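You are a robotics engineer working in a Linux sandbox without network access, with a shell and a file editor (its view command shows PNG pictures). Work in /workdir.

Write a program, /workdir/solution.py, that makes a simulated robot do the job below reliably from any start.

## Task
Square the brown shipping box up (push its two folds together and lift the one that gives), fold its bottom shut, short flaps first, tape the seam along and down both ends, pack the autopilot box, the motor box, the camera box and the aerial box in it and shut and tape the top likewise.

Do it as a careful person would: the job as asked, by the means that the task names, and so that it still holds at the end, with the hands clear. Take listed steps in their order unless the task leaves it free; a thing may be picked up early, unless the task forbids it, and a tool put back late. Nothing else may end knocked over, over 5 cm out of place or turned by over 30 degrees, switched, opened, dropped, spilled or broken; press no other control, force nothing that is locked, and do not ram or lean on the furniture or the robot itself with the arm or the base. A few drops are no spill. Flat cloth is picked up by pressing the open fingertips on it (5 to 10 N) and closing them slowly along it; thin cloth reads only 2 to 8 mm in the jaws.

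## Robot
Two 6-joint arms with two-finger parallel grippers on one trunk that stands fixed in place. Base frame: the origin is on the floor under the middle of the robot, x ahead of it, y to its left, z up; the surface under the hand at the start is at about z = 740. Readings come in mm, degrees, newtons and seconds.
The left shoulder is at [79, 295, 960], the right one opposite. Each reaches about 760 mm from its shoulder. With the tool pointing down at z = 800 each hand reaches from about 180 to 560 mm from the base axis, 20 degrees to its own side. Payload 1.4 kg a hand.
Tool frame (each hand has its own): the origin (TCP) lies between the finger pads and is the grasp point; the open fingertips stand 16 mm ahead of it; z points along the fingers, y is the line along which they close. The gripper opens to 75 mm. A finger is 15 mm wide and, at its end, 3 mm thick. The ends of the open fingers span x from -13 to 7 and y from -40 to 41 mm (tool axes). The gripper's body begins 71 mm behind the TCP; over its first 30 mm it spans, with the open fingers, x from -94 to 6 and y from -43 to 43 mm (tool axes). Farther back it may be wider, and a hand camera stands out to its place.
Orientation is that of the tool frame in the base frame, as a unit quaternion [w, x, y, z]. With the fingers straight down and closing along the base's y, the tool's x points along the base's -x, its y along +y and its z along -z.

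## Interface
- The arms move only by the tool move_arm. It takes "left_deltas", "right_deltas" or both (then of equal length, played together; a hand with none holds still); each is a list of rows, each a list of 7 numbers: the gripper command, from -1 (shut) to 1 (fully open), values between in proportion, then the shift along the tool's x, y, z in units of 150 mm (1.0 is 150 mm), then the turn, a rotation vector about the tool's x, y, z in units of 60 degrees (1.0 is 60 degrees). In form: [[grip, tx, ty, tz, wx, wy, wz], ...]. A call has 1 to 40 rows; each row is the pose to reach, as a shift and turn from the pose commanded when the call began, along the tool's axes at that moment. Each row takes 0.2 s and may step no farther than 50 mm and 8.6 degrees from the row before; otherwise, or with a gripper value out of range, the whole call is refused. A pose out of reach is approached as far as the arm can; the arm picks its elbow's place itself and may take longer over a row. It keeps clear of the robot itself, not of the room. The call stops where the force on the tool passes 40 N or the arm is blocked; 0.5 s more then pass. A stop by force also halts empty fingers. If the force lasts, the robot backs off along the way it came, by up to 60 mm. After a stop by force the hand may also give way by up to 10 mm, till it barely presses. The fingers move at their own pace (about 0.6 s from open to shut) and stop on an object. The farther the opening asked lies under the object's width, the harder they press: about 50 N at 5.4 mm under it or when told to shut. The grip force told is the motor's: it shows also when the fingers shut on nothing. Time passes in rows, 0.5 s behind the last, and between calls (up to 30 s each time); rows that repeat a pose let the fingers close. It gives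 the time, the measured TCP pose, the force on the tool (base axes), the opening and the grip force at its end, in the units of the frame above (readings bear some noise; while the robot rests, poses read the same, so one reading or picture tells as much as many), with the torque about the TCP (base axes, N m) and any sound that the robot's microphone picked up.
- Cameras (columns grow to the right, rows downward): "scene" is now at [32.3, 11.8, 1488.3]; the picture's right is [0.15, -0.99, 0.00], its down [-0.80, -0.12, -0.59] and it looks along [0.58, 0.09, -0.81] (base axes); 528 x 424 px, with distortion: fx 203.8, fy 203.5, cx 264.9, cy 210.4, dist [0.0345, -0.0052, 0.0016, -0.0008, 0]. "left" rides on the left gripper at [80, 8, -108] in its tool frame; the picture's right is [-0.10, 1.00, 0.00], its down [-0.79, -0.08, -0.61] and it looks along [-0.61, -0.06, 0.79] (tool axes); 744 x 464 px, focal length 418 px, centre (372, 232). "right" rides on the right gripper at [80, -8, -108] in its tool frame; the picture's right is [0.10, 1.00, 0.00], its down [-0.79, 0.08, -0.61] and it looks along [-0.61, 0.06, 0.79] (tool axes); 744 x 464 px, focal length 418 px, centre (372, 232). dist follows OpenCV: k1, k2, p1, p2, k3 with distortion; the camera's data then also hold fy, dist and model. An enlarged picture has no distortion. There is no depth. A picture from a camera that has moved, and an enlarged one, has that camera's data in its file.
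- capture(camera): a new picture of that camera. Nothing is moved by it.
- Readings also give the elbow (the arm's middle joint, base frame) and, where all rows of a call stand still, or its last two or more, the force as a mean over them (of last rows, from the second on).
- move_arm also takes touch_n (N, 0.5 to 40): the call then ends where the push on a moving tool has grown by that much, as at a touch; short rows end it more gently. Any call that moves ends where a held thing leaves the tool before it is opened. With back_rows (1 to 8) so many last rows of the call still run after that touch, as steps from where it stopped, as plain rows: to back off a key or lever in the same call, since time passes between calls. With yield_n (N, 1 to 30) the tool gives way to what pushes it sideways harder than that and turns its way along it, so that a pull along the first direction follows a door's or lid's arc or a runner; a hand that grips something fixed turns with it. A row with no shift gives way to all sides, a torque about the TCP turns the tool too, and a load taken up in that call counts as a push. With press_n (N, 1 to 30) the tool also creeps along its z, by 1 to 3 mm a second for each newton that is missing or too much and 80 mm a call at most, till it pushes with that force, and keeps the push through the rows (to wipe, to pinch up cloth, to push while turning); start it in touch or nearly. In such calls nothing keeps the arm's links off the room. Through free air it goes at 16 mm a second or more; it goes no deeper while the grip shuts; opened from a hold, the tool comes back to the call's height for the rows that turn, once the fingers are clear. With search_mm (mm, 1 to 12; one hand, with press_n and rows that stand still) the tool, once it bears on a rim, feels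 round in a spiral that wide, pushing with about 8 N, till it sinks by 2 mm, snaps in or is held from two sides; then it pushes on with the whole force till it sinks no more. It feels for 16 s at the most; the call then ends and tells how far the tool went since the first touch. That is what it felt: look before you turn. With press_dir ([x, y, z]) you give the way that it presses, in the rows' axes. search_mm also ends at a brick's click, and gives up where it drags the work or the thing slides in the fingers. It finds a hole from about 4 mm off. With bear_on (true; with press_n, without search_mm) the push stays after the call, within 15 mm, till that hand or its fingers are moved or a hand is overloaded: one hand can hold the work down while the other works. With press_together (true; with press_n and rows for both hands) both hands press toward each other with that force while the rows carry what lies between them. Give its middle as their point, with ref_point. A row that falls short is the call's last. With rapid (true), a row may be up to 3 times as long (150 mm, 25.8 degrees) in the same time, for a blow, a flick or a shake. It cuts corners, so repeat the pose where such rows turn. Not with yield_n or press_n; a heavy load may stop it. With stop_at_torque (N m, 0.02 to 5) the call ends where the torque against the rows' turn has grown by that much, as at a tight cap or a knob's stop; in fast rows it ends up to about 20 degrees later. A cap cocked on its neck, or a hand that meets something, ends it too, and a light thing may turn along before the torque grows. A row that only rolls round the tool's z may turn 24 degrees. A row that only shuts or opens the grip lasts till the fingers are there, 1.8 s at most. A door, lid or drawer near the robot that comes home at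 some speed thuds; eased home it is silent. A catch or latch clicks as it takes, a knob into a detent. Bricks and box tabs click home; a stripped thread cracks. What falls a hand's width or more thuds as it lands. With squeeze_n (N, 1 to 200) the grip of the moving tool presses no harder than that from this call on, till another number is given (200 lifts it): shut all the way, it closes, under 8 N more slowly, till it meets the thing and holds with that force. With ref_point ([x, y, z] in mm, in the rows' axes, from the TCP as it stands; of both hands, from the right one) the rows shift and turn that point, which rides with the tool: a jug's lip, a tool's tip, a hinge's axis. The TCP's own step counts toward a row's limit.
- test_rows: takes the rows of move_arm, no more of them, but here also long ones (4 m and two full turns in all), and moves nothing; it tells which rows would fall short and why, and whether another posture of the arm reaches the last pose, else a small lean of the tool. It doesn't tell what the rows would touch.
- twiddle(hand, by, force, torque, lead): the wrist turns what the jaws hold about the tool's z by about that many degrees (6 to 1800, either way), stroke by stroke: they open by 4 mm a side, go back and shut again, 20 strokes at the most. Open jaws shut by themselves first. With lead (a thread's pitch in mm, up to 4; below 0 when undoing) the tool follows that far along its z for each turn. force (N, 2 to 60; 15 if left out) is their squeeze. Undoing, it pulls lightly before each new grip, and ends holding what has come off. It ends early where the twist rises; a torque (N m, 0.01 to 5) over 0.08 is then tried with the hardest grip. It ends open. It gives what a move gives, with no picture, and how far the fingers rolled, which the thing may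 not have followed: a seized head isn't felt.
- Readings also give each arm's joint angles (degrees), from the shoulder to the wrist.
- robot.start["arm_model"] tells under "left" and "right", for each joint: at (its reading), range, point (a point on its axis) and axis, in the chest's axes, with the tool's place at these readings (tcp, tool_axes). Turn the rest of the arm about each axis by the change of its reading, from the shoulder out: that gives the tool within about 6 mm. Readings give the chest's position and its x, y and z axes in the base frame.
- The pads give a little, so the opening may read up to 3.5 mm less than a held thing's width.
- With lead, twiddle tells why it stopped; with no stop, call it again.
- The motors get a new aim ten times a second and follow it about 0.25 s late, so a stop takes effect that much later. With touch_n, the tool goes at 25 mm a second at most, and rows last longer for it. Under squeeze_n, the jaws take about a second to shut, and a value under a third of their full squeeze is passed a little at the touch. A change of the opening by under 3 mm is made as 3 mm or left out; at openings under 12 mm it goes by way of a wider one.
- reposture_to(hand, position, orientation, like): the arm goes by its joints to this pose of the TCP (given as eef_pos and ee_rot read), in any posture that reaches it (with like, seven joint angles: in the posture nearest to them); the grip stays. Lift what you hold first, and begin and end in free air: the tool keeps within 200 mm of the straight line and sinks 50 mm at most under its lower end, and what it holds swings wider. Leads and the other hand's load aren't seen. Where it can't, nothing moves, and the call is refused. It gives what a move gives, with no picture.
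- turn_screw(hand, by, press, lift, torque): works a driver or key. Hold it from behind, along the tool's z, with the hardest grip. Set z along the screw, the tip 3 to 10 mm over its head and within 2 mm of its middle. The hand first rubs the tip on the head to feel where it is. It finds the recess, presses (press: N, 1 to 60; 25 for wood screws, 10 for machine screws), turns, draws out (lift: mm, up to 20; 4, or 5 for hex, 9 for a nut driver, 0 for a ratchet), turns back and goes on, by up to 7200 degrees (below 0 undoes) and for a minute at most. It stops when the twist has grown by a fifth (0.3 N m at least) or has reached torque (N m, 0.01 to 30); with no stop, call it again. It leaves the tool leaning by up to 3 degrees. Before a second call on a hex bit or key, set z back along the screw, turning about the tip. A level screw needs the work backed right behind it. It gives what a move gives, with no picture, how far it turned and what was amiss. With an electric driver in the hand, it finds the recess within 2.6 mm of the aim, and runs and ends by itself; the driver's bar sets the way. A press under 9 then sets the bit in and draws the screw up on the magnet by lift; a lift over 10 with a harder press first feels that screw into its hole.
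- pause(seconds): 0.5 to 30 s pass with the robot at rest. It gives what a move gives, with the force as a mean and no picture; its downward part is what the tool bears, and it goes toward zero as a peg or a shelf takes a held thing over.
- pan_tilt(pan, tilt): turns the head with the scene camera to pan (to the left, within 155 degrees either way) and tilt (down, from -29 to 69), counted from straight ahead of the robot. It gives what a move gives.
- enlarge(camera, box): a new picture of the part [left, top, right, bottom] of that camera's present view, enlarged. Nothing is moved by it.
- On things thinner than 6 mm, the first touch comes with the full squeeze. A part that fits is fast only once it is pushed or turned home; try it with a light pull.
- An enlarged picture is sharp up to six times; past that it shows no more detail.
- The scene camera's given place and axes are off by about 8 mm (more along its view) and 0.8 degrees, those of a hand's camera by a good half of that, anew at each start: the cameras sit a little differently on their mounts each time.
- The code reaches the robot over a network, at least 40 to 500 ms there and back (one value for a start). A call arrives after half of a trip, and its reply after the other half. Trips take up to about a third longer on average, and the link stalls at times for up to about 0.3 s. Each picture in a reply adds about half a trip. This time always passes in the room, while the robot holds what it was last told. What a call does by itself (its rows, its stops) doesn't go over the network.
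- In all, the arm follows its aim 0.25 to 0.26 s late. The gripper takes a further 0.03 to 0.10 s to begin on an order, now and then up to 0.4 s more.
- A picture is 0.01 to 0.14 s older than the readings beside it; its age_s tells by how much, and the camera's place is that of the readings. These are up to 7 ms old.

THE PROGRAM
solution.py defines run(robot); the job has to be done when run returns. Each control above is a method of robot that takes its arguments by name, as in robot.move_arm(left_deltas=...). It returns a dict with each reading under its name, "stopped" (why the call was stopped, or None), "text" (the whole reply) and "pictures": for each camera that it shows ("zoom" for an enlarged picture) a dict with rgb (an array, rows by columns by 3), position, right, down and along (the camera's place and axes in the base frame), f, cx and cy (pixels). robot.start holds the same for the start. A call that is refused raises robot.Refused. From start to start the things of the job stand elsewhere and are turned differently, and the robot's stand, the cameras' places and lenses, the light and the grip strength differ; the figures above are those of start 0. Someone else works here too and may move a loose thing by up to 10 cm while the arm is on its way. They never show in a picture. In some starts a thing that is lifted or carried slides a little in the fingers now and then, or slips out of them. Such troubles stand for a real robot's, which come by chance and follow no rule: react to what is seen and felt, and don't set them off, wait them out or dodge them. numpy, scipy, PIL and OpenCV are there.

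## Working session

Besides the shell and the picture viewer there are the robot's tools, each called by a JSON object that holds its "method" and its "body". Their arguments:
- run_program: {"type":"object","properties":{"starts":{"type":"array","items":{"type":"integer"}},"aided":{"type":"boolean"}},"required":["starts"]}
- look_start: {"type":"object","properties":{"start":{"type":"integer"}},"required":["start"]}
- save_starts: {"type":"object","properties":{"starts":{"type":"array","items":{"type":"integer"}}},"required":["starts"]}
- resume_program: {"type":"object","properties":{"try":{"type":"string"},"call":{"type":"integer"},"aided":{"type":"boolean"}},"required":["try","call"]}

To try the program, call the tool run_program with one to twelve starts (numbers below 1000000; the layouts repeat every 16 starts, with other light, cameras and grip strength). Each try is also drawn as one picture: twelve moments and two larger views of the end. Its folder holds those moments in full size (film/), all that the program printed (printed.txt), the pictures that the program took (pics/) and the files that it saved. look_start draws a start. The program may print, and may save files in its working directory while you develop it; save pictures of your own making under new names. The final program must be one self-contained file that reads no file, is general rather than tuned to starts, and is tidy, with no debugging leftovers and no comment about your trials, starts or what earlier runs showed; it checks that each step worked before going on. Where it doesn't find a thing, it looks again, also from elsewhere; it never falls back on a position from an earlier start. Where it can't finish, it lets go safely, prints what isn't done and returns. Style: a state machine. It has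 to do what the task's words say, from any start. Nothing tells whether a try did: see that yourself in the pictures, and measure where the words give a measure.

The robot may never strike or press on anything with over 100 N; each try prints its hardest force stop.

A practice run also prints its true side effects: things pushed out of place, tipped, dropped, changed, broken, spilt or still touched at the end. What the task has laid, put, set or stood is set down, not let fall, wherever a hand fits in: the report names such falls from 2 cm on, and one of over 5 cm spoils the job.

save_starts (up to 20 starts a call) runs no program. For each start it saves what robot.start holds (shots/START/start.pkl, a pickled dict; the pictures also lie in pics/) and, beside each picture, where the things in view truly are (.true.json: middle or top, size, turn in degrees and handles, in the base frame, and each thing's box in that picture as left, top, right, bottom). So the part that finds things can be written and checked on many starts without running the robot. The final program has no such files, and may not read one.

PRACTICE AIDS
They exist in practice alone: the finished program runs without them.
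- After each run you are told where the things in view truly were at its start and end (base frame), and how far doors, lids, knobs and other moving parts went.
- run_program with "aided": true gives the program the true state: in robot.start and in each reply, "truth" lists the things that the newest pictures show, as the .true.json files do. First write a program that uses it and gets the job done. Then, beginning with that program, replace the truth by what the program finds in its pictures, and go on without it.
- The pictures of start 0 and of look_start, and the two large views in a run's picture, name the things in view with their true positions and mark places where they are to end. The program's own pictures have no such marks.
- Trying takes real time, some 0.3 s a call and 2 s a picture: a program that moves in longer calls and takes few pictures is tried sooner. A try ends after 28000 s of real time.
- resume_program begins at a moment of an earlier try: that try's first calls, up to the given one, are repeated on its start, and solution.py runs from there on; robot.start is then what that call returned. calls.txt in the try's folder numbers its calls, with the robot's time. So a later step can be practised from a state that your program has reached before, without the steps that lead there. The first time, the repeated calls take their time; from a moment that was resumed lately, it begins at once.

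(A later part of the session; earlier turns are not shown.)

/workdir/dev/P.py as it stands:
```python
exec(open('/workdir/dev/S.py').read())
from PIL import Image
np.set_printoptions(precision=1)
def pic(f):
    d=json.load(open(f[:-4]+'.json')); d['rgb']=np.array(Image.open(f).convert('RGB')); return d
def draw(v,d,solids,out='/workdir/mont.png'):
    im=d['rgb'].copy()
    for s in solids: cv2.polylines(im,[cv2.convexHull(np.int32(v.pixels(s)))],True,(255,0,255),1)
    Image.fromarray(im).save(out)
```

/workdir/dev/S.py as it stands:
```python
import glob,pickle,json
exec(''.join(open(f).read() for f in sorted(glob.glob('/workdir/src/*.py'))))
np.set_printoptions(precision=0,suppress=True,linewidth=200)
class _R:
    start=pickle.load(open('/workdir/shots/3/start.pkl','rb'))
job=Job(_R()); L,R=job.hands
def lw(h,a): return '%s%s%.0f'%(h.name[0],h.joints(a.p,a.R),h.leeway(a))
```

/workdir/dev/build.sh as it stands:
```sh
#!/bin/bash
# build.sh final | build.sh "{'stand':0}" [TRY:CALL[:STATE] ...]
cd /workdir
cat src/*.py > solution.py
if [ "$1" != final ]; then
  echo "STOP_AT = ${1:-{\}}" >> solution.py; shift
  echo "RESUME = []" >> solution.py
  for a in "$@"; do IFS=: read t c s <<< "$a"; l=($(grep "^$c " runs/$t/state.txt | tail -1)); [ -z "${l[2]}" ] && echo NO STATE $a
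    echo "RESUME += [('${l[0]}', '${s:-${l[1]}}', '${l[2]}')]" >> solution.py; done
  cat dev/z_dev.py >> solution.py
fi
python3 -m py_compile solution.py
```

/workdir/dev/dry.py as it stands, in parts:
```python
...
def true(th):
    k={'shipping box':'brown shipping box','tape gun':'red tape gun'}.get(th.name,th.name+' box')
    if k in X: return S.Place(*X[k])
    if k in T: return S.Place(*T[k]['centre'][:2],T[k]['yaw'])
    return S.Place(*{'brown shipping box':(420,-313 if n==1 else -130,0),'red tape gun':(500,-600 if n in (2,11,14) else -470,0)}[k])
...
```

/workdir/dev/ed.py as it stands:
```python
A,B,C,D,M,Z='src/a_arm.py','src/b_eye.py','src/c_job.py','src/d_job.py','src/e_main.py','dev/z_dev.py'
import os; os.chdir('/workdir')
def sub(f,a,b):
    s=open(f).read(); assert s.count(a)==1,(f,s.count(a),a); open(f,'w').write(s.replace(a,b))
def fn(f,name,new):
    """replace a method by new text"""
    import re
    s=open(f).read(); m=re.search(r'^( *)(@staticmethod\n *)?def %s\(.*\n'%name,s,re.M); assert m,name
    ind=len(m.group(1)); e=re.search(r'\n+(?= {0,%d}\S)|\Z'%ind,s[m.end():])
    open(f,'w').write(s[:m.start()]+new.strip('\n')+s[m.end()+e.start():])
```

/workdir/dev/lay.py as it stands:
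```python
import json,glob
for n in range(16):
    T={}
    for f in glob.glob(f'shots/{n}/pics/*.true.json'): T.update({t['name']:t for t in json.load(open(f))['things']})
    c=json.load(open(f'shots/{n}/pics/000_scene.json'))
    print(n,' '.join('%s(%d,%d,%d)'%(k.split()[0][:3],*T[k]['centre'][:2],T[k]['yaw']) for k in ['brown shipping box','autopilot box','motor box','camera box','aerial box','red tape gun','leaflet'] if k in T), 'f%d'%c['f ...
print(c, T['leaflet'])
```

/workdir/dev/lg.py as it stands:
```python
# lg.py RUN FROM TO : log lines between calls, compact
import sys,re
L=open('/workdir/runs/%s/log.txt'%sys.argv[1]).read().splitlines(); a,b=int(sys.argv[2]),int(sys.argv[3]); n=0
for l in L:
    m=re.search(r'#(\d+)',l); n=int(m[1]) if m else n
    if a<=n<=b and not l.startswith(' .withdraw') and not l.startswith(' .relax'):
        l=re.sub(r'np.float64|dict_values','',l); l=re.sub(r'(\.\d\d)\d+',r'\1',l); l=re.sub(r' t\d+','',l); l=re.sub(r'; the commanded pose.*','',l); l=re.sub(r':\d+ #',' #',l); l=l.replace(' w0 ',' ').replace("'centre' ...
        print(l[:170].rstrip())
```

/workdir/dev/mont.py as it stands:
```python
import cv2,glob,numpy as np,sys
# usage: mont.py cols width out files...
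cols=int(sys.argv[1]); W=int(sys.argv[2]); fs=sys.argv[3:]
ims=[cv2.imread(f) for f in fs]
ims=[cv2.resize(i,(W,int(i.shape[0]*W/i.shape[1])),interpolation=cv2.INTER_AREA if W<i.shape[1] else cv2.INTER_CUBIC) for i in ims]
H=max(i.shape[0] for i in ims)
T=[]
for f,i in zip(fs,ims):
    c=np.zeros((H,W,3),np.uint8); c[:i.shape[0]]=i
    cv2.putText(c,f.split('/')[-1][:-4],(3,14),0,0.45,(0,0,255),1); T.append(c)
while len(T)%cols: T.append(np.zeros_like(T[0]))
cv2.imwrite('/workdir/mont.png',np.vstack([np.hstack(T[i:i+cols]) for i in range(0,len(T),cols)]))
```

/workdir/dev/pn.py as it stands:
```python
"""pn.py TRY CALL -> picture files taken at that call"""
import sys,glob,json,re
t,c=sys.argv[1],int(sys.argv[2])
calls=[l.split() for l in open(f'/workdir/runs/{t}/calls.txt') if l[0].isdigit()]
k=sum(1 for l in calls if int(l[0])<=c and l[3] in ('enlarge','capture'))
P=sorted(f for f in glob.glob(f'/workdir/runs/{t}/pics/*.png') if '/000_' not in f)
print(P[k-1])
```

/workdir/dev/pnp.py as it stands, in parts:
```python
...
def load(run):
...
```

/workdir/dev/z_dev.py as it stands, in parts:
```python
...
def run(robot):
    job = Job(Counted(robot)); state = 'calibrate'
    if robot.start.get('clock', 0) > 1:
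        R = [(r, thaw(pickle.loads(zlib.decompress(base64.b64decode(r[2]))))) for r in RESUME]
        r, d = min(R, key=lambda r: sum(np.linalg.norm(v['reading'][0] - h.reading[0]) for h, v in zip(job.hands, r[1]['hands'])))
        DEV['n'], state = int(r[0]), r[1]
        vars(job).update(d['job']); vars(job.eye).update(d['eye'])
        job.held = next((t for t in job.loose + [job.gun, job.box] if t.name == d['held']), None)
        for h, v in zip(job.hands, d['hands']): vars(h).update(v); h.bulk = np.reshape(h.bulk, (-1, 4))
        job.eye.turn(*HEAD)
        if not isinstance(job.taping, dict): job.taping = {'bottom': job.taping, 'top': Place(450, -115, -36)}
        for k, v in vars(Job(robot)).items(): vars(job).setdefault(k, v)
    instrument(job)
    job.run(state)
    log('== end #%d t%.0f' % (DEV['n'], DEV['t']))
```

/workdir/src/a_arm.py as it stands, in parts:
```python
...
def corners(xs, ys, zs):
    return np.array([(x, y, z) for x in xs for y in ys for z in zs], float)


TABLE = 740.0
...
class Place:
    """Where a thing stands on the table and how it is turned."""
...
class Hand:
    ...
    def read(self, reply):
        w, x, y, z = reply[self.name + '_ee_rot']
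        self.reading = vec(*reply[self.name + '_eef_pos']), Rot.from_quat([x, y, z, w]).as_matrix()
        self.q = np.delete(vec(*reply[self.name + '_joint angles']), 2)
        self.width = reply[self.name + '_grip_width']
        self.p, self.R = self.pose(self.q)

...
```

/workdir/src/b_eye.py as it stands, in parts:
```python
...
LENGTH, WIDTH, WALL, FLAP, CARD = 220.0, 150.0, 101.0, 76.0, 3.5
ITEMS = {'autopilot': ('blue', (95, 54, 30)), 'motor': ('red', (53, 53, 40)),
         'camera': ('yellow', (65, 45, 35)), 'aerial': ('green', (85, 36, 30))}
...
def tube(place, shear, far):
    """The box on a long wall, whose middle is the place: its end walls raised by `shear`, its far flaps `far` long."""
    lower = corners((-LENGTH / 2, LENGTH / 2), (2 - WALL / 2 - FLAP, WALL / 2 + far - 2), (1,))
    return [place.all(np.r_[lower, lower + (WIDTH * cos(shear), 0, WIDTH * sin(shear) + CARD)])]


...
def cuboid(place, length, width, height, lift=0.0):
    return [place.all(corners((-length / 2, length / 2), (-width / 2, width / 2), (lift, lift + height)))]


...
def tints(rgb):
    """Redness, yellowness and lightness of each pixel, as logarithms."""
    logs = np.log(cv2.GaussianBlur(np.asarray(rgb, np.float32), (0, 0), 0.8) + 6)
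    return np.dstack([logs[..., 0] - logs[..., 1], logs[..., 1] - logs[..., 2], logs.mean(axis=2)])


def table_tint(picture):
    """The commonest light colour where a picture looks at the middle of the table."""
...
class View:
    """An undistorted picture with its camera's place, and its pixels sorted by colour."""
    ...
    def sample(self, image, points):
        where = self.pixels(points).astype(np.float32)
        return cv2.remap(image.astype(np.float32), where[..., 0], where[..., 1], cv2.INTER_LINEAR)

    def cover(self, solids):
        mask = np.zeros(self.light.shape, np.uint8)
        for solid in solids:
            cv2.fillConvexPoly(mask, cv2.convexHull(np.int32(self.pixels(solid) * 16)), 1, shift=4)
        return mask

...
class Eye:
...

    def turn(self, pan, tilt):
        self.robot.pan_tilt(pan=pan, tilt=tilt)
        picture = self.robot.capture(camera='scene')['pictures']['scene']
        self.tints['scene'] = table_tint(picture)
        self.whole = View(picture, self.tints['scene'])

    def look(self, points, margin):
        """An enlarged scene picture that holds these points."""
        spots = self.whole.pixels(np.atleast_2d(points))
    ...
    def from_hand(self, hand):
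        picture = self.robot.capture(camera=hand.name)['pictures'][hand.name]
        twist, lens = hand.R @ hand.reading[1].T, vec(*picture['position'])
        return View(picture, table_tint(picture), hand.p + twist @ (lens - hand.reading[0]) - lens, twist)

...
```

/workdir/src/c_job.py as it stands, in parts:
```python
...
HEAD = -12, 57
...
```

```bash
cd /workdir; cat > /tmp/t.py <<'E'
exec(open('/workdir/dev/P.py').read())
np.set_printoptions(precision=2)
for n in list(range(100,120))+[0,1,2,3]:
    s=pickle.load(open('shots/%d/start.pkl'%n,'rb'))['pictures']
    o=[]
    for c in ('scene','left','right'):
        p=s[c]; T=json.load(open('shots/%d/pics/000_%s.true.json'%(n,c)))
        T=T if isinstance(T,list) else T.get('things',T)
        v=View(p,table_tint(p)) if c!='right' else None
        if v is None: continue
        for t in T:
            nm=t['name']
            if nm=='brown shipping box' and c=='scene':
                m=v.cover(tube(Place(*t['centre'][:2],t['yaw']),2,FLAP))>0
                ok=m&~v.colour['dark']; o.append('B%.2f/%.2f'%(v.colour['brown'][ok].mean(), v.colour['beige'][ok].mean()))
            for k,(col,size) in ITEMS.items():
                if nm==k+' box':
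                    m=v.cover(cuboid(Place(*t['centre'][:2],t['yaw']),*size))>0
                    if m.sum()>30: o.append('%s%s%.2f'%(c[0],col[0].upper(),v.colour[col][m].mean()))
    p=s['scene']; v=View(p,table_tint(p)); g=corners(range(330,720,10),range(-680,300,10),(TABLE,))[None]
    print(n,*o,'beige %.2f brown %.2f'%(v.sample(v.colour['beige'],g).mean(), v.sample(v.colour['brown'],g).mean()))
E
python3 /tmp/t.py
```

```text
100 B0.90/0.09 sB0.55 sR0.47 sY0.55 sG0.34 lB0.40 lR0.42 lY0.61 lG0.24 beige 0.44 brown 0.17
101 B0.93/0.07 sB0.33 sR0.21 sY0.49 sG0.03 lB0.43 lR0.09 lY0.30 lG0.19 beige 0.47 brown 0.21
102 sB0.56 sR0.61 sY0.51 sG0.39 lR0.12 lY0.15 lG0.12 beige 0.56 brown 0.13
103 sB0.40 sR0.25 sY0.41 sG0.36 lB0.13 lY0.00 lG0.00 beige 0.56 brown 0.15
104 B0.91/0.08 sB0.36 sR0.57 sY0.37 sG0.25 lB0.46 lR0.40 lY0.47 lG0.34 beige 0.34 brown 0.15
105 B0.93/0.06 sB0.42 sR0.44 sY0.46 sG0.42 lB0.26 lG0.09 beige 0.57 brown 0.19
106 B0.95/0.05 sB0.54 sR0.40 sY0.45 sG0.40 lB0.51 lR0.48 lY0.51 lG0.41 beige 0.48 brown 0.20
107 B0.91/0.07 sB0.48 sR0.38 sY0.48 sG0.21 lB0.09 lR0.14 lY0.38 lG0.00 beige 0.55 brown 0.23
108 B0.82/0.13 sB0.52 sR0.46 sY0.00 sG0.38 lB0.57 lR0.30 lY0.47 lG0.40 beige 0.31 brown 0.14
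109 sB0.00 sR0.33 sY0.40 sG0.31 lB0.30 lR0.32 lY0.50 lG0.43 beige 0.49 brown 0.18
110 sB0.48 sR0.56 sY0.47 sG0.38 lB0.33 lR0.38 lG0.08 beige 0.56 brown 0.25
111 B0.75/0.20 sB0.29 sR0.30 sY0.43 sG0.03 lB0.43 lR0.53 lY0.59 lG0.36 beige 0.39 brown 0.12
112 B0.84/0.16 sB0.31 sR0.32 sY0.26 sG0.00 lB0.37 lR0.32 lY0.44 lG0.22 beige 0.44 brown 0.19
113 B0.96/0.04 sB0.34 sR0.41 sY0.52 sG0.27 lY0.42 lG0.02 beige 0.53 brown 0.22
114 B0.91/0.08 sB0.45 sR0.48 sY0.54 sG0.32 lB0.18 lR0.34 lG0.07 beige 0.52 brown 0.17
115 B0.94/0.05 sB0.58 sR0.26 sY0.57 sG0.34 lB0.42 lR0.49 lY0.58 lG0.29 beige 0.43 brown 0.18
116 B0.83/0.09 sB0.52 sR0.43 sY0.51 sG0.26 lB0.38 lR0.33 lY0.59 lG0.25 beige 0.33 brown 0.12
117 B0.91/0.08 sB0.39 sR0.39 sY0.52 sG0.28 lB0.21 lR0.00 lY0.30 lG0.00 beige 0.45 brown 0.14
118 sB0.57 sR0.65 sY0.56 sG0.37 lR0.13 lY0.00 lG0.12 beige 0.60 brown 0.14
119 B0.87/0.12 sB0.03 sR0.41 sY0.51 sG0.36 lB0.22 lR0.32 lY0.58 lG0.32 beige 0.53 brown 0.15
0 B0.90/0.09 sB0.42 sR0.36 sY0.49 sG0.05 lB0.45 lR0.39 lY0.55 lG0.25 beige 0.41 brown 0.18
1 sB0.49 sR0.47 sY0.61 sG0.34 lY0.44 lG0.06 beige 0.58 brown 0.18
2 B0.94/0.05 sB0.20 sR0.37 sY0.52 sG0.00 lB0.01 lR0.46 lY0.51 lG0.21 beige 0.37 brown 0.20
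3 B0.92/0.08 sB0.48 sR0.48 sY0.47 sG0.17 lB0.41 lR0.45 lY0.41 lG0.19 beige 0.40 brown 0.17
```

```bash
cd /workdir; python3 - <<'E'
exec(open('/workdir/dev/ed.py').read())
fn(B,'turn','''
    def turn(self, pan, tilt):
        """Turns the head to where it stays, and learns how the table looks to the cameras."""
        self.robot.pan_tilt(pan=pan, tilt=tilt)
        pictures = {camera: self.robot.capture(camera=camera)['pictures'][camera] for camera in ('scene', 'left')}
        self.tints = self.tints or {camera: table_tint(picture) for camera, picture in pictures.items()}
        self.whole = View(pictures['scene'], self.tints['scene'])
''')
sub(B,"View(picture, table_tint(picture), hand","View(picture, self.tints[hand.name], hand")
sub(Z,"        job.eye.turn(*HEAD)\n","        job.eye.tints.setdefault('left', job.eye.tints['scene']); job.eye.turn(*HEAD)\n")
E
grep -n "^== \|^!!" runs/071_start16/log.txt | cut -c1-120 | sed -n 1,40p | tr '\n' ';'
```

```text
1:== calibrate #0 t0;27:== survey #26 t31;36:== clear #37 t39;50:== clear #51 t68;60:== clear #61 t87;74:== clear #77 t122;80:== drag #82 t125;86:== drag #88 t139;89:== square #90 t143;101:== check_square #108 t176;105:== overbend #111 t180;118:== check_square #129 t221;122:== stand #132 t227;135:== check_stand #150 t261;139:== short_flaps #153 t264;146:!! Trouble the left hand is held up [('short_flaps', 1460), ('do', 398)];147:== let_go #163 t281;151:== short_flaps #166 t286;156:!! Trouble the shipping box is not to be seen [('short_flaps', 1444), ('find_box', 936), ('locate', 931)];157:== let_go #171 t294;159:== short_flaps #172 t296;164:!! Trouble the shipping box is not to be seen [('short_flaps', 1444), ('find_box', 936), ('locate', 931)];165:== let_go #177 t302;167:== short_flaps #178 t305;172:!! Trouble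 the shipping box is not to be seen [('short_flaps', 1444), ('find_box', 936), ('locate', 931)];173:== let_go #183 t311;175:== short_flaps #184 t314;180:!! Trouble the shipping box is not to be seen [('short_flaps', 1444), ('find_box', 936), ('locate', 931)];181:== let_go #189 t319;183:== short_flaps #190 t322;188:!! Trouble the shipping box is not to be seen [('short_flaps', 1444), ('find_box', 936), ('locate', 931)];189:== end #195 t328;
```

```bash
cd /workdir; python3 dev/lg.py 071_start16 128 171; for s in 18 19 21 22; do echo S$s; grep -A8 "^== short_flaps" runs/071_start$s/log.txt | grep "see\|depths\|snap" | cut -c1-150; done
```

```text
 .overbend #128 R[438 -184 868] e[-2 0 -1] r1 F[2 0 -1]
 .overbend #129 L[312 -31 787] e[-2 3 -3] r1 F[1 -1 -1] R[440 -209 884] e[0 0 -1] r0 F[0 1 -2]
== check_square #129
 outlines [(0.61), (0.73), (0.75), (0.68), (0.88)]
 see #132 shipping ok [0.88] (463 -25 271) [92 76] err(-2 1 0) leftW=92
== stand #132
 .stand #133 L[337 151 820] e[-2 2 -2] r0 F[1 1 1] w50 R[344 -200 821] e[-1 -1 -1] r1 F[-1 -2 1] w50
 see #134 shipping NO [0.88] (463 -25 271) [92 76] err(-2 1 0) leftW=92
 .stand #135 L[320 98 794] e[-2 2 -3] r1 F[0 0 4] w50 R[324 -148 796] e[-1 -2 -1] r0 F[1 -1 2] w50
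 .stand #139 L[369 82 800] e[2 -5 3] r1 F[0 2 0] w50 R[374 -130 801] e[3 6 5] r1 F[-1 -2 0] w50
 .stand #141 L[369 84 799] e[2 -2 2] r1 F[-1 1 1] w3 R[374 -133 800] e[3 3 3] r1 F[1 0 0] w3
 .stand #142 L[361 87 941] e[2 1 2] r1 F[-4 2 0] w2 R[363 -136 941] e[3 -1 2] r1 F[-3 -2 -2] w2
 .stand #143 L[368 85 948] e[1 -1 3] r0 F[2 -3 0] w14
 .stand #145 L[367 86 945] e[0 -1 0] r0 F[2 -1 -1] w3
 .stand #146 R[368 -136 947] e[-1 -1 1] r0 F[2 1 0] w14
 .stand #147 R[368 -135 947] e[-1 0 2] r1 F[1 0 0] w3
 .stand #148 L[412 87 972] e[4 1 4] r1 F[-4 2 0] w3 R[411 -137 973] e[3 -1 5] r1 F[-2 0 -1] w3
 .stand #150 L[394 85 1003] e[-3 -1 -5] r1 F[-4 3 -2] w30 R[394 -139 1008] e[-3 -3 0] r1 F[-1 -2 -2] w30
== check_stand #150
 outlines [(0.79), (0.73)]
 see #153 shipping ok [0.78, 0.78] (431 -32 265) [177 0 0 0] err(-2 -3 -2) leftW=87
== short_flaps #153
 see #155 shipping ok [0.78, 0.78] (430 -31 264) [177 0 0 0] err(-3 -2 -3) leftW=87
 .short_flaps #156 L[471 123 976] e[-1 -1 1] r0 F[-5 0 -2] R[440 -192 971] e[-2 -1 -4] r1 F[0 0 0]
 see #157 shipping NO [0.77, 0.77] (430 -31 264) [177 0 0 0] err(-3 -2 -3) leftW=87
 .short_flaps #158 L[466 91 967] e[-4 -1 -4] r1 F[1 1 0] R[444 -159 968] e[-1 0 -3] r0 F[2 -1 2]
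 .short_flaps #163 L[507 36 930] e[42 -8 67] r12 F[-4 1 15] R[460 -133 908] e[10 -22 45] r5 F[-6 -6 18]
!! Trouble the left hand is held up [('short_flaps', 1460), ('do', 398)]
== let_go #163
 .draw_back #165 L[487 56 985] e[0 2 -2] r0 F[0 0 -2]
 .draw_back #166 R[443 -144 969] e[0 -2 0] r1 F[2 1 -1]
== short_flaps #166
 see #168 shipping NO [0.68, 0.69] (430 -31 264) [177 0 0 0] err(-38 -40 -2) front_b=-7 leftW=82 left_b=36 right_b=18
 see #171 shipping NO [0.69, 0.69] (466 3 263) [177 0 0 0] err(-2 -6 -3)
!! Trouble the shipping box is not to be seen [('short_flaps', 1444), ('find_box', 936), ('locate', 931)]
== let_go #171
S18
 see #179 shipping ok [0.79, 0.79] (434 -25 269) [177 0 0 0] err(-2 -2 -2) leftW=87
 see #181 shipping NO [0.78, 0.78] (434 -25 269) [177 0 0 0] err(-2 -2 -2) leftW=87
 depths [np.float64(56.54186430893117), np.float64(48.94389494503548)]
 snap #188 leftW=87 left_b=164 right_b=158 {'centre': [359.0, -25.0, 866.0], 'yaw': -89.0, 'tilt': 90}
S19
 see #158 shipping ok [0.89] (436 -23 269) [177 0 0 0] err(1 -2 -1) leftW=89
 see #160 shipping NO [0.89] (436 -23 269) [177 0 0 0] err(1 -2 -1) leftW=89
 depths [np.float64(56.917836177997856), np.float64(50.29364241814528)]
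 snap #167 leftW=89 left_b=162 right_b=157 {'centre': [358.0, -20.0, 866.0], 'yaw': -90.0, 'tilt': 90}
S21
 see #139 shipping ok [0.87] (427 -24 270) [177 0 0 0] err(2 -2 -2) leftW=88
 see #141 shipping NO [0.86] (427 -24 270) [177 0 0 0] err(2 -2 -2) leftW=88
 depths [np.float64(55.74441623516714), np.float64(54.578251466344796)]
 snap #147 leftW=88 left_b=158 right_b=160 {'centre': [348.0, -24.0, 866.0], 'yaw': -88.0, 'tilt': 90}
S22
 see #175 shipping ok [0.86] (419 -25 270) [177 0 0 0] err(0 4 1) leftW=91
 see #177 shipping NO [0.86] (419 -25 270) [177 0 0 0] err(0 4 1) leftW=91
 depths [np.float64(54.524905218890126), np.float64(54.509167483062015)]
 snap #185 leftW=91 left_b=160 right_b=158 {'centre': [343.0, -28.0, 866.0], 'yaw': -90.0, 'tilt': 90}
```

```bash
cd /workdir; grep "^ *15[89]\|^ *16[0-4]" runs/071_start16/calls.txt | cut -c1-200; python3 dev/mont.py 2 700 $(python3 dev/pn.py 071_start16 157) $(python3 dev/pn.py 071_start16 168) $(python3 dev/pn.py 071_start18 181) $(python3 dev/pn.py 071_start18 188); ls runs/071_start16/film
```

```text
158 273.0 s move_arm
159 274.0 s move_arm
160 275.0 s move_arm
161 276.0 s move_arm
162 279.8 s move_arm
163 280.8 s move_arm
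164 282.6 s move_arm
00_0s.png
01_16s.png
02_38s.png
03_64s.png
04_87s.png
05_109s.png
06_134s.png
07_159s.png
08_190s.png
09_242s.png
10_286s.png
11_329s.png
```

View /workdir/mont.png

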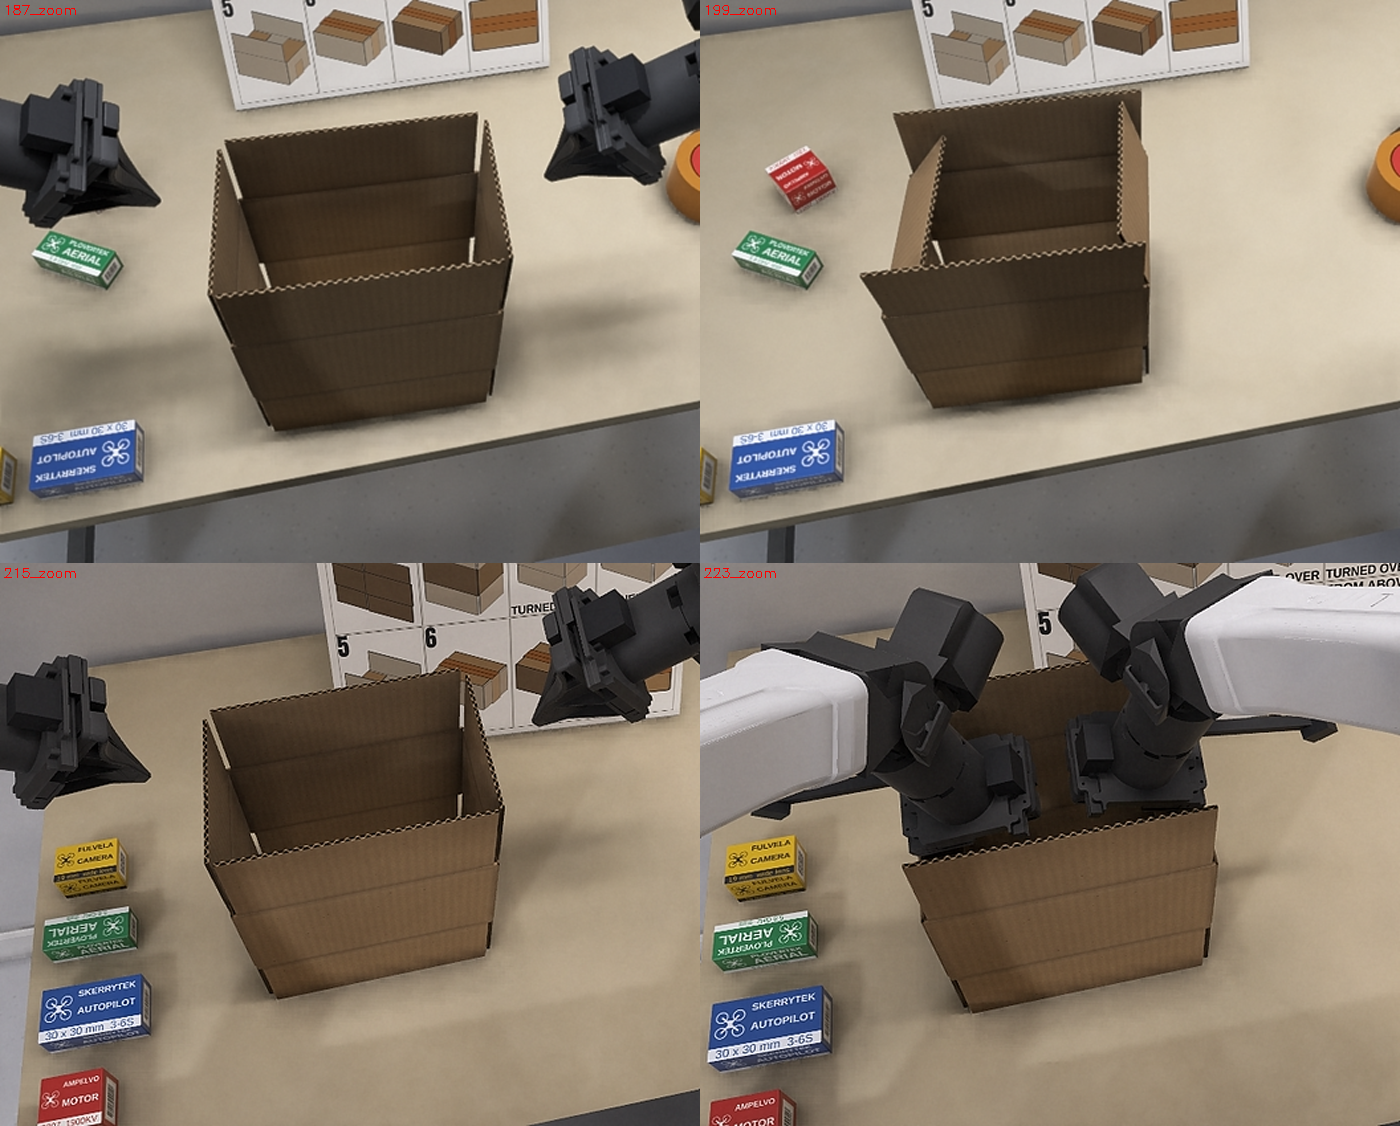

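```bash
cd /workdir; for s in 18 19 21 22; do echo S$s; grep -n -A9 "^== tape_end" runs/071_start$s/log.txt | grep -v "^--" | cut -d- -f2- | cut -c1-210 | sed -n 1,22p | grep -v "roll #\|let_go\|relax\|draw_back"; done
```

```text
S18
270:== tape_end #346 t595
 .tape_end:1687 #347 t597 R[359 42 945] e[1 -6 1] r1 F[0 -4 -6] w22 
 TEXT #348 left hand out of reach, approached as far as the arm can: row 15 (row 15: the arm would meet the other arm; short by 9.0 mm and 1.0 degrees)
 .tape_end:1688 #348 t601 L[505 18 973] e[0 0 0] r0 F[-4 4 -1] w0 STOP it would meet the robot
!! Trouble a move was stopped: it would meet the robot [('tape_end', 1688), ('travel', 860), ('travel', 409), ('do', 395)]
 .withdraw:868 #352 t609 L[300 410 1002] e[-10 -3 5] r1 F[1 -1 2] w0 
329:== tape_end #457 t764
 .tape_end:1687 #458 t766 R[358 49 950] e[1 0 5] r0 F[0 -4 -5] w22 
 TEXT #459 left hand out of reach, approached as far as the arm can: row 15 (row 15: the arm would meet the other arm; short by 18.0 mm and 3.0 degrees)
 .tape_end:1688 #459 t770 L[507 26 974] e[0 0 0] r0 F[-4 4 -2] w0 STOP it would meet the robot
!! Trouble a move was stopped: it would meet the robot [('tape_end', 1688), ('travel', 860), ('travel', 409), ('do', 395)]
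 .withdraw:868 #463 t777 L[292 403 1004] e[-18 -9 7] r3 F[2 0 2] w0 
388:== tape_end #569 t933
 .tape_end:1687 #570 t935 R[367 40 946] e[1 -6 1] r1 F[0 -2 -4] w22 
S19
239:== tape_end #323 t532
 .tape_end:1687 #324 t534 R[349 42 947] e[3 -7 3] r1 F[-1 -4 -5] w22 
 .tape_end:1688 #325 t538 L[491 -17 971] e[4 8 7] r1 F[-6 4 -1] w0 
 .tape_end:1689 #331 t545 L[483 -17 917] e[-3 9 -1] r2 F[0 1 15] w0 
 .land:1619 #332 t546 R[345 38 914] e[3 -14 5] r2 F[0 -1 -2] w22 
 .land:1619 #337 t553 R[341 61 911] e[-1 9 1] r2 F[1 3 -6] w22 !snap, rip 
315:== tape_end #485 t771
 .tape_end:1687 #488 t775 R[384 11 952] e[0 1 7] r1 F[0 -1 -2] w22 
 .tape_end:1688 #489 t780 L[528 -58 965] e[0 -2 1] r0 F[-7 5 -2] w0 
 TEXT #494 left hand out of reach, approached as far as the arm can: row 1 (row 1: the arm would meet the other arm; short by 24.0 mm and 4.0 degrees)
 .tape_end:1689 #494 t785 L[525 -59 918] e[0 0 0] r0 F[-1 1 12] w0 STOP it would meet the robot
!! Trouble a move was stopped: it would meet the robot [('tape_end', 1689), ('do', 395)]
455:== tape_end #785 t1237
 .tape_end:1687 #788 t1240 R[384 -8 943] e[-3 -2 -1] r1 F[1 0 -1] w22 
S21
225:== tape_end #290 t474
 .tape_end:1687 #291 t476 R[345 32 944] e[0 -8 0] r1 F[1 -4 -4] w22 
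 .tape_end:1688 #292 t480 L[490 -27 966] e[2 5 3] r1 F[-5 3 -2] w0 
 .tape_end:1689 #298 t487 L[493 -30 923] e[0 0 0] r0 F[0 0 0] w0 STOP stopped in row 1 (left hand): the arm was blocked (hand on something outside); the commanded pose is now the measured one
!! Trouble a move was stopped: stopped in row 1 (left hand): the arm was blocked (hand on something outside); the commanded pose is now the measured one [('tape_end', 1689), ('do', 395)]
 .withdraw:868 #302 t494 L[300 423 1016] e[-4 1 13] r2 F[3 1 2] w0 
283:== tape_end #405 t636
 .tape_end:1687 #406 t638 R[347 36 946] e[1 -4 1] r1 F[0 -5 -5] w22 
 .tape_end:1688 #407 t642 L[494 -24 969] e[5 9 5] r1 F[-7 5 -1] w0 
 .tape_end:1689 #413 t649 L[496 -27 923] e[0 0 0] r0 F[0 0 1] w0 STOP stopped in row 1 (left hand): the arm was blocked (hand on something outside); the commanded pose is now the measured one
!! Trouble a move was stopped: stopped in row 1 (left hand): the arm was blocked (hand on something outside); the commanded pose is now the measured one [('tape_end', 1689), ('do', 395)]
 .withdraw:868 #417 t657 L[299 424 1019] e[-5 2 16] r3 F[1 -1 1] w0 
S22
254:== tape_end #336 t494
 .tape_end:1687 #337 t495 R[335 35 947] e[0 -7 2] r1 F[2 -5 -4] w22 
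 .tape_end:1688 #338 t499 L[472 -36 965] e[0 0 1] r0 F[-3 1 -2] w0 
 .tape_end:1689 #344 t505 L[474 -42 926] e[0 0 0] r0 F[0 0 1] w0 STOP stopped in row 1 (left hand): the arm was blocked (hand on something outside); the commanded pose is now the measured one
!! Trouble a move was stopped: stopped in row 1 (left hand): the arm was blocked (hand on something outside); the commanded pose is now the measured one [('tape_end', 1689), ('do', 395)]
 .withdraw:868 #348 t512 L[301 421 1010] e[-7 4 11] r2 F[3 1 2] w0 
313:== tape_end #456 t647
 .tape_end:1687 #457 t649 R[337 37 942] e[1 -4 -2] r1 F[0 -3 -5] w22 
 .tape_end:1688 #458 t653 L[472 -40 963] e[-3 -3 -1] r1 F[-3 2 -1] w0 
 .tape_end:1689 #464 t658 L[475 -44 925] e[0 0 0] r0 F[0 0 0] w0 STOP stopped in row 1 (left hand): the arm was blocked (hand on something outside); the commanded pose is now the measured one
!! Trouble a move was stopped: stopped in row 1 (left hand): the arm was blocked (hand on something outside); the commanded pose is now the measured one [('tape_end', 1689), ('do', 395)]
 .withdraw:868 #468 t666 L[298 422 1011] e[-10 5 12] r2 F[1 1 0] w0 
374:== tape_end #582 t808
 .tape_end:1687 #583 t810 R[340 33 943] e[0 -6 -2] r1 F[0 -3 -5] w22 
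```

```bash
cd /workdir; python3 dev/lg.py 071_start19 222 372
```

```text
 snap #223 back_b=75 front_b=42 front_t=4 leftW=88 left_b=96 right_b=93 {[412, -105, 866.0], 'yaw': -35, 'tilt': 90}
 .long_flaps #224 L[373 61 964] e[2 -2 5] r1 F[3 -2 -1] w19
== hold #224
 see #226 shipping ok [0.94] (460 -43 -35) [177 90 42 42] err(5 -1 0) front_b=42 front_t=4 leftW=88 left_b=96 right_b=93
 .hold #227 L[412 -11 1009] e[-2 0 1] r0 F[-4 3 -3] w75
 see #228 shipping NO [0.94] (460 -43 -35) [177 90 42 42] err(5 -1 0) back_b=42 front_b=42 front_t=4 leftW=88 left_b=96 right_b=93
 .hold #229 L[413 -11 974] e[-1 0 1] r0 F[1 -2 2] w75
 .hold #235 L[402 -5 917] e[-12 6 -5] r3 F[-2 1 22] w46
 see #236 shipping ok [0.94] (457 -41 -35) [177 90 90 90] err(2 0 -1) back_b=90 front_b=90 front_t=4 leftW=88 left_b=96 right_b=93
== tape #236
 see #238 tape ok [0.86] (474 -444 58)
 .take_gun #239 R[459 -496 812] e[0 3 0] r0 F[-2 2 1] w60
 see #240 tape NO [0.86] (474 -444 58) err(1 -5 4)
 .take_gun #242 R[466 -489 753] e[0 0 0] r0 F[0 -1 2] w60
 .take_gun #243 R[465 -486 751] e[-1 2 -2] r1 F[-1 1 2] w22
 .take_gun #244 R[469 -488 795] e[3 0 2] r1 F[-2 2 -5] w22
 .tape #246 R[517 -131 1164] e[-1 2 4] r1 F[0 0 -5] w22
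 .land #247 R[499 -133 962] e[5 3 9] r2 F[3 0 -2] w22
 roll #250 s3 e [-3 -1 -1] d0 F [-1 0 4] land
 .tape #252 R[584 -132 946] e[4 -2 -2] r0 F[-4 -1 -5] w22
 .land #253 R[579 -128 867] e[2 -1 -5] r1 F[6 0 -2] w22
 roll #256 s1 e [-9 0 1] d0 F [9 0 -3] land
 .land #257 R[578 -128 877] e[1 -1 4] r1 F[-6 -1 -5] w22
 roll #261 s0 e [0 1 0] d0 F [10 0 -3] land
 roll #263 s-1 e [-1 1 -1] d9 F [8 -3 -5] !rip seek
 roll #267 s13 e [0 -1 -7] d9 F [8 -2 -8] !rip
 roll #271 s32 e [0 -1 -8] d9 F [9 -1 -7] !rip
 .tape #272 R[575 -110 954] e[3 1 1] r1 F[-4 0 -8] w22
== tape_seam #272
 .land #273 R[546 -90 948] e[0 4 -5] r1 F[7 0 0] w22
 roll #276 s2 e [-2 1 2] d9 F [2 3 8] !rip land
 roll #284 s25 e [15 -2 0] d9 F [2 2 4] !rip
 roll #287 s39 e [16 -4 1] d9 F [2 2 5] !rip
 roll #291 s58 e [17 -4 0] d9 F [3 1 5] !rip
 roll #295 s79 e [16 -3 0] d9 F [2 2 5] !rip
 .tape_seam #296 L[390 174 995] e[-1 2 -2] r1 F[0 -1 -2]
 roll #300 s96 e [14 -3 0] d9 F [2 1 6] !rip
 roll #303 s115 e [10 -4 0] d9 F [2 2 5] !rip
 roll #306 s129 e [11 -5 1] d9 F [1 2 5] !rip
 roll #310 s149 e [11 -8 0] d9 F [2 -1 3] !rip
 roll #314 s167 e [13 -8 0] d9 F [1 -2 6] !rip
 roll #318 s188 e [12 -10 0] d9 F [1 1 6] !rip
== tape_end #323
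 .tape_end #324 R[349 42 947] e[3 -7 3] r1 F[-1 -4 -5] w22
 .tape_end #325 L[491 -17 971] e[4 8 7] r1 F[-6 4 -1]
 .tape_end #331 L[483 -17 917] e[-3 9 -1] r2 F[0 1 15]
 .land #332 R[345 38 914] e[3 -14 5] r2 F[0 -1 -2] w22
 roll #336 s-26 e [48 -26 26] d9 F [-2 2 -3] !rip!rip land
 .land #337 R[341 61 911] e[-1 9 1] r2 F[1 3 -6] w22 !snap, rip
 roll #341 s-1 e [9 -4 1] d9 F [-7 1 -4] land
 roll #349 s17 e [1 -3 0] d18 F [-9 -1 -4] seek
 roll #351 s16 e [2 -4 1] d0 F [-11 0 -4] seek
 roll #353 s21 e [0 -3 -2] d27 F [-9 2 -5] seek
 roll #355 s18 e [10 -5 2] d-9 F [-7 3 -6] !rip seek
 roll #356 s18 e [17 -9 7] d-9 F [-8 0 -3]
 .tape_end #357 L[485 -28 960] e[-2 -3 -4] r1 F[-1 1 -3] R[330 32 894] e[3 -8 0] r2 F[0 0 -5] w22
 .tape_end #359 R[332 33 966] e[4 -6 3] r2 F[0 0 -5] w22
 .leave_gun #361 R[464 -476 800] e[2 1 6] r1 F[1 -1 -4] w22 !snap
 .leave_gun #363 R[467 -478 762] e[5 -1 8] r2 F[-1 0 -1] w22
 .leave_gun #364 R[453 -491 818] e[-1 -2 -4] r0 F[-1 1 -2] w60
 see #367 shipping ok [0.91, 0.91] (501 -76 -28) [177 90 90 90] err(4 0 0) back_b=90 front_b=90 front_t=5 leftW=88 left_b=96 right_b=93
!! Trouble the tape is not whole [('tape_end', 1704)]
== let_go #367
 .draw_back #369 L[291 406 1062] e[-1 0 2] r1 F[-3 -1 -2]
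 .draw_back #370 R[291 -412 1065] e[0 0 -1] r0 F[-2 2 -4] w60
== hold #370
 see #372 shipping ok [0.92] (500 -76 -28) [177 90 90 90] err(3 0 0) back_b=90 front_b=90 front_t=5 leftW=88 left_b=96 right_b=93
 taped 999999999999999999999999999999999999999999999999999
```

```bash
cd /workdir; ls dev/x*.py; cat dev/x.sh; cat $(ls -t dev/x[0-9]*.py | head -1); python3 dev/lay.py | head -20 | cut -c1-200
```

```text
dev/x1.py
dev/x2.py
#!/bin/bash
cd /workdir; dev/build.sh "{}"; cat $1 >> solution.py; python3 -m py_compile solution.py

def run(robot):
    job = Job(Counted(robot)); rig = job.rig; L, R = job.hands; robot = rig.robot
    instrument(job); job.calibrate(); job.survey()
    C = np.array([t.place.p for t in job.loose]); spot = vec(400, 265, TABLE)
    if np.min(np.linalg.norm(C - spot, axis=1)) < 120: return
    go = lambda *a: Rig.go(rig, *a)
    k = int(job.loose[0].place.x) % 2
    for tilt, roll, step in (((42, -90, 1), (20, 0, 2), (52, -90, 3)), ((42, 0, 1), (42, -90, 4), (30, -90, 2)))[k]:
      try:
        tool = lean(-8, tilt) @ rz(roll)
        pin = lambda z, f=0: {L: point_aim(spot + UP * z, tool, SHUT, -UP * f)}
        job.travel(pin(60)); rig.resync(L); rig.do(pin(14)); rig.settle(L); rig.do(Leg(pin(-6, 1), step=3)); level = L.point()[2] - TABLE
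        for f in range(4, 26, step):
            sent = L.command(L.joints(pin(level)[L].p, tool), pin(level, f)[L].wrench())
            ok = go(pin(level, f))
            if not ok: log('STOP', f, rig.stopped[:70], 'd%.0f' % np.linalg.norm(sent[0] - before), inverse(1, *sent)[0] - qb); break
            before, qb = L.reading[0], L.q
            if f > 8: log(tilt, roll, f, 'd%.0f' % np.linalg.norm(L.sent[0] - L.reading[0]), inverse(1, *L.sent)[0] - L.q, np.round(DEV['reply']['left_contact_force']))
        go(Leg(pin(level + 5), rows=4), pin(60))
      except Trouble as e: log(e)
0 bro(480,-45,-90) aut(521,154,-159) mot(712,251,121) cam(673,111,44) aer(602,276,-121) f203 [32, 12, 1488]
1 aut(307,15,-75) mot(243,-93,-96) cam(407,35,126) aer(556,53,-120) red(420,-653,-20) f272 [18, -30, 1479]
2 bro(433,-257,-90) aut(479,141,-3) mot(324,155,19) cam(385,-77,33) aer(539,46,-146) f266 [21, -14, 1478]
3 bro(433,-64,-90) aut(334,151,113) mot(576,230,79) cam(478,144,5) aer(615,132,-86) f196 [24, -4, 1479]
4 bro(406,-73,-60) aut(319,166,80) mot(428,309,86) cam(341,288,-178) aer(480,168,-115) f259 [22, 10, 1477]
5 bro(365,-161,-78) aut(351,182,-93) mot(647,125,15) cam(528,95,-65) aer(477,302,-38) f262 [35, -10, 1491]
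6 bro(279,-163,-76) aut(461,-108,83) mot(404,94,108) cam(302,110,57) aer(573,82,-11) red(417,-525,-4) lea(699,-212,-78) f204 [16, -22, 1475]
7 bro(517,-102,-82) aut(574,237,15) mot(379,159,-34) cam(491,109,153) aer(611,132,28) f225 [27, 10, 1482]
8 bro(432,-5,-74) aut(319,204,-103) mot(700,182,86) cam(434,303,-150) aer(536,270,127) f236 [28, 9, 1484]
9 bro(439,-217,-60) aut(618,56,27) mot(471,-26,-90) cam(331,7,-120) aer(367,169,8) red(575,-629,-2) lea(759,-245,-84) f218 [25, -29, 1485]
10 aut(303,138,-158) mot(379,233,-9) cam(422,124,-176) aer(539,126,7) red(414,-470,-10) f198 [25, 8, 1480]
11 bro(420,-237,-101) aut(427,19,-172) mot(641,4,-121) cam(499,112,165) aer(611,157,-99) f251 [37, -18, 1496]
12 bro(460,26,-81) aut(297,362,94) mot(429,304,-36) cam(603,285,-61) aer(256,121,-14) f198 [21, 24, 1480]
13 bro(546,-91,-114) aut(555,270,-180) mot(742,173,-57) cam(522,129,-35) aer(414,181,-175) f248 [29, -4, 1484]
14 bro(536,-253,-109) aut(379,40,-156) mot(500,53,118) cam(338,-90,-161) aer(565,204,-149) f247 [25, -3, 1479]
15 bro(523,-105,-96) aut(482,142,-44) mot(442,344,-57) cam(638,44,52) aer(656,183,163) f271 [31, 14, 1488]Traceback (most recent call last):
  File "/workdir/dev/lay.py", line 7, in <module>
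    print(c, T['leaflet'])
             ~^^^^^^^^^^^
KeyError: 'leaflet'
```

```bash
cd /workdir; for s in 071_start18 071_start21 071_start22; do echo $s; awk '/^== tape #/{n++} n==1' runs/$s/log.txt | awk '/^== tape_end/{exit} 1' | grep "roll #\|== tape_seam" | sed 's/ roll #[0-9]* //; s/ F \[.*\]//; s/ e / /' | tr '\n' ';'; echo; done; ls runs | grep 065; python3 dev/lg.py 065_start3 0 1000 | grep -A45 "== tape_seam" | cut -c1-150 | head -60
```

```text
071_start18
s-5 [5 5 7] d0 land;s-2 [2 0 0] d0 land;s2 [-7 1 2] d0 land;s0 [0 1 0] d0 land;s0 [0 2 0] d9 !rip seek;s10 [0 -1 -5] d9 !rip ;s30 [1 0 -2] d18 !rip seek;== tape_seam #299 t542;s-1 [1 2 3] d18 !rip land;s4 [6 0 1] d18 !rip ;s22 [13 -3 0] d18 !rip ;s41 [14 -3 1] d18 !rip ;s62 [13 -3 0] d18 !rip ;s79 [11 -1 1] d18 !rip ;s101 [9 -3 0] d18 !rip ;s119 [6 -5 0] d18 !rip ;s136 [9 -6 0] d18 !rip ;s154 [6 -7 0] d18 !rip ;s174 [11 -9 0] d18 !rip ;s194 [11 -11 0] d18 !rip ;
071_start21
s-2 [2 -1 2] d0 land;s-1 [-9 2 -1] d0 !rip land;s-2 [-1 0 -2] d0 land;s13 [0 -1 -7] d0 !rip ;s33 [0 -1 -7] d0 !rip ;== tape_seam #244 t424;s1 [-1 -2 0] d0 !rip land;s4 [1 -2 0] d0 !rip ;s24 [11 -4 0] d0 !rip ;s44 [11 -3 0] d0 !rip ;s65 [10 -4 0] d0 !rip ;s82 [8 -3 1] d0 !rip ;s96 [9 -4 0] d0 !rip ;s119 [6 -4 1] d0 !rip ;s141 [4 -7 1] d0 !rip ;s154 [6 -8 0] d0 !rip ;s172 [8 -8 1] d0 !rip ;s193 [7 -9 0] d0 !rip ;
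071_start22
s1 [-1 0 -3] d0 land;s-2 [-5 -1 -2] d0 land;s-3 [-1 0 -3] d9 seek;s-2 [-1 0 -2] d-9 seek;s1 [-1 -1 -2] d18 !rip seek;s12 [0 -3 -6] d18 !rip ;s29 [0 -4 -9] d18 !rip ;== tape_seam #289 t451;s0 [0 -2 0] d18 !rip land;s8 [12 -2 0] d18 !rip ;s29 [16 -2 0] d18 !rip ;s45 [15 -2 0] d18 !rip ;s65 [15 -2 0] d18 !rip ;s85 [10 -2 -1] d18 !rip ;s100 [10 -3 0] d18 !rip ;s121 [9 -5 0] d18 !rip ;s139 [6 -6 1] d18 !rip ;s160 [5 -7 -1] d18 !rip ;s175 [10 -7 0] d18 !rip ;s196 [9 -7 0] d18 !rip ;
065_start3
== tape_seam #234
 .land #235 R[530 -83 946] e[-4 -1 -6] r1 F[4 1 -2] w22
 roll #238 s-1 e [1 1 1] d0 F [-2 -1 2] !rip land
 roll #241 s1 e [14 1 0] d0 F [3 2 5] !rip
 roll #246 s20 e [20 0 0] d0 F [4 2 5] !rip
 roll #250 s40 e [20 -1 0] d0 F [5 1 5] !rip
 roll #254 s61 e [19 0 0] d0 F [3 2 4] !rip
 .tape_seam #255 L[339 159 999] e[-7 0 2] r1 F[0 -1 1]
 roll #258 s75 e [15 1 0] d0 F [2 0 5] !rip
 roll #262 s97 e [13 -1 0] d0 F [3 0 4] !rip
 roll #264 s110 e [10 -3 0] d0 F [1 0 3] !rip
 roll #268 s132 e [8 -4 0] d0 F [3 2 6] !rip
 roll #271 s148 e [7 -4 1] d0 F [2 1 4] !rip
 roll #274 s163 e [7 -4 0] d0 F [2 1 5] !rip
 roll #278 s181 e [9 -5 1] d0 F [1 0 5] !rip
== tape_end #278
 .tape_end #279 R[312 32 946] e[-1 2 2] r0 F[0 -1 -2] w22
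 .tape_end #280 L[470 -16 965] e[1 -1 1] r0 F[-4 2 -1]
 .tape_end #281 L[464 -16 919] e[-5 0 1] r1 F[3 -1 15]
 .land #282 R[311 32 913] e[0 0 3] r1 F[0 1 -2] w22
 roll #284 s-12 e [23 -14 12] d0 F [-6 2 -5] !rip land
 .land #285 R[315 30 915] e[4 -2 5] r1 F[0 1 -2] w22
 roll #288 s2 e [2 -3 -2] d0 F [-8 1 -3] land
 roll #290 s9 e [0 0 1] d0 F [-9 -1 -3] !rip
 roll #294 s27 e [0 1 3] d0 F [-10 1 -3] !rip
 .tape_end #295 R[335 23 883] e[4 1 4] r1 F[-4 2 -8] w22
 .tape_end #296 R[335 26 884] e[5 4 5] r2 F[-4 5 -4] w22 !snap
 .tape_end #297 L[466 -17 962] e[-3 -2 -1] r1 F[-7 4 -3] R[304 41 964] e[-3 7 1] r1 F[1 0 -6] w22
 .leave_gun #300 R[463 -478 800] e[1 -1 7] r1 F[2 -3 -3] w22
 .leave_gun #302 R[461 -476 754] e[-1 1 1] r0 F[0 0 -3] w22
 .leave_gun #303 R[453 -488 815] e[-1 1 -7] r1 F[-2 2 -1] w60
 see #305 shipping ok [0.83] (449 -44 -25) [177 90 90] err(6 -1 2) back_b=90 front_b=90 leftW=88 left_b=94 right_b=91
 taped [9 9 9 9 9 9 9 9 9 9 9 9 9 9 9 9 9 9 9 9 9 9 9 9 9 9 9 9 9 9 9 9 9 9 9 9 9 9 9 9 9 9 9 9 9 9 9 9 9 9 9 9]
== turn #306
 see #308 shipping ok [0.83] (447 -43 -25) [177 90 90] err(4 0 2) back_b=90 front_b=90 leftW=88 left_b=94 right_b=91
 .turn #309 L[529 31 940] e[-3 -3 -2] r0 F[-4 3 0] R[330 -104 945] e[-1 1 3] r0 F[2 -1 1]
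 .turn #310 L[562 -36 942] e[0 -1 0] r0 F[-4 1 -1] R[317 -19 942] e[-1 0 0] r0 F[-1 0 -3]
== turn #310
 see #312 shipping ok [0.82] (446 -44 -66) [177 90 90] err(4 -1 -1) back_b=90 front_b=90 leftW=88 left_b=94 right_b=91
== turn_over #312
 .turn_over #313 L[335 62 890] e[-1 1 0] r0 F[1 1 2] R[450 -195 889] e[-1 1 -1] r0 F[-5 2 0]
 .turn_over #314 L[340 52 830] e[0 -1 1] r0 F[1 1 3] R[445 -186 830] e[-1 1 1] r0 F[0 0 2]
 .turn_over #318 L[347 34 828] e[0 -2 0] r0 F[-5 8 2] R[440 -171 830] e[0 0 2] r1 F[4 -7 -1]
 snap #319 pinned back_b=90 front_b=90 leftW=88 left_b=94 right_b=90 {[374, -77, 867.0], 'yaw': -65, 'tilt': 90}
 .turn_over #320 L[352 133 912] e[-3 5 -6] r2 F[2 7 -3] R[361 -97 924] e[6 1 6] r2 F[3 -8 1]
 snap #321 hanging back_b=90 front_b=90 leftW=88 left_b=92 right_b=90 {[390, 21, 920.0], 'yaw': -90, 'tilt': 155}
```

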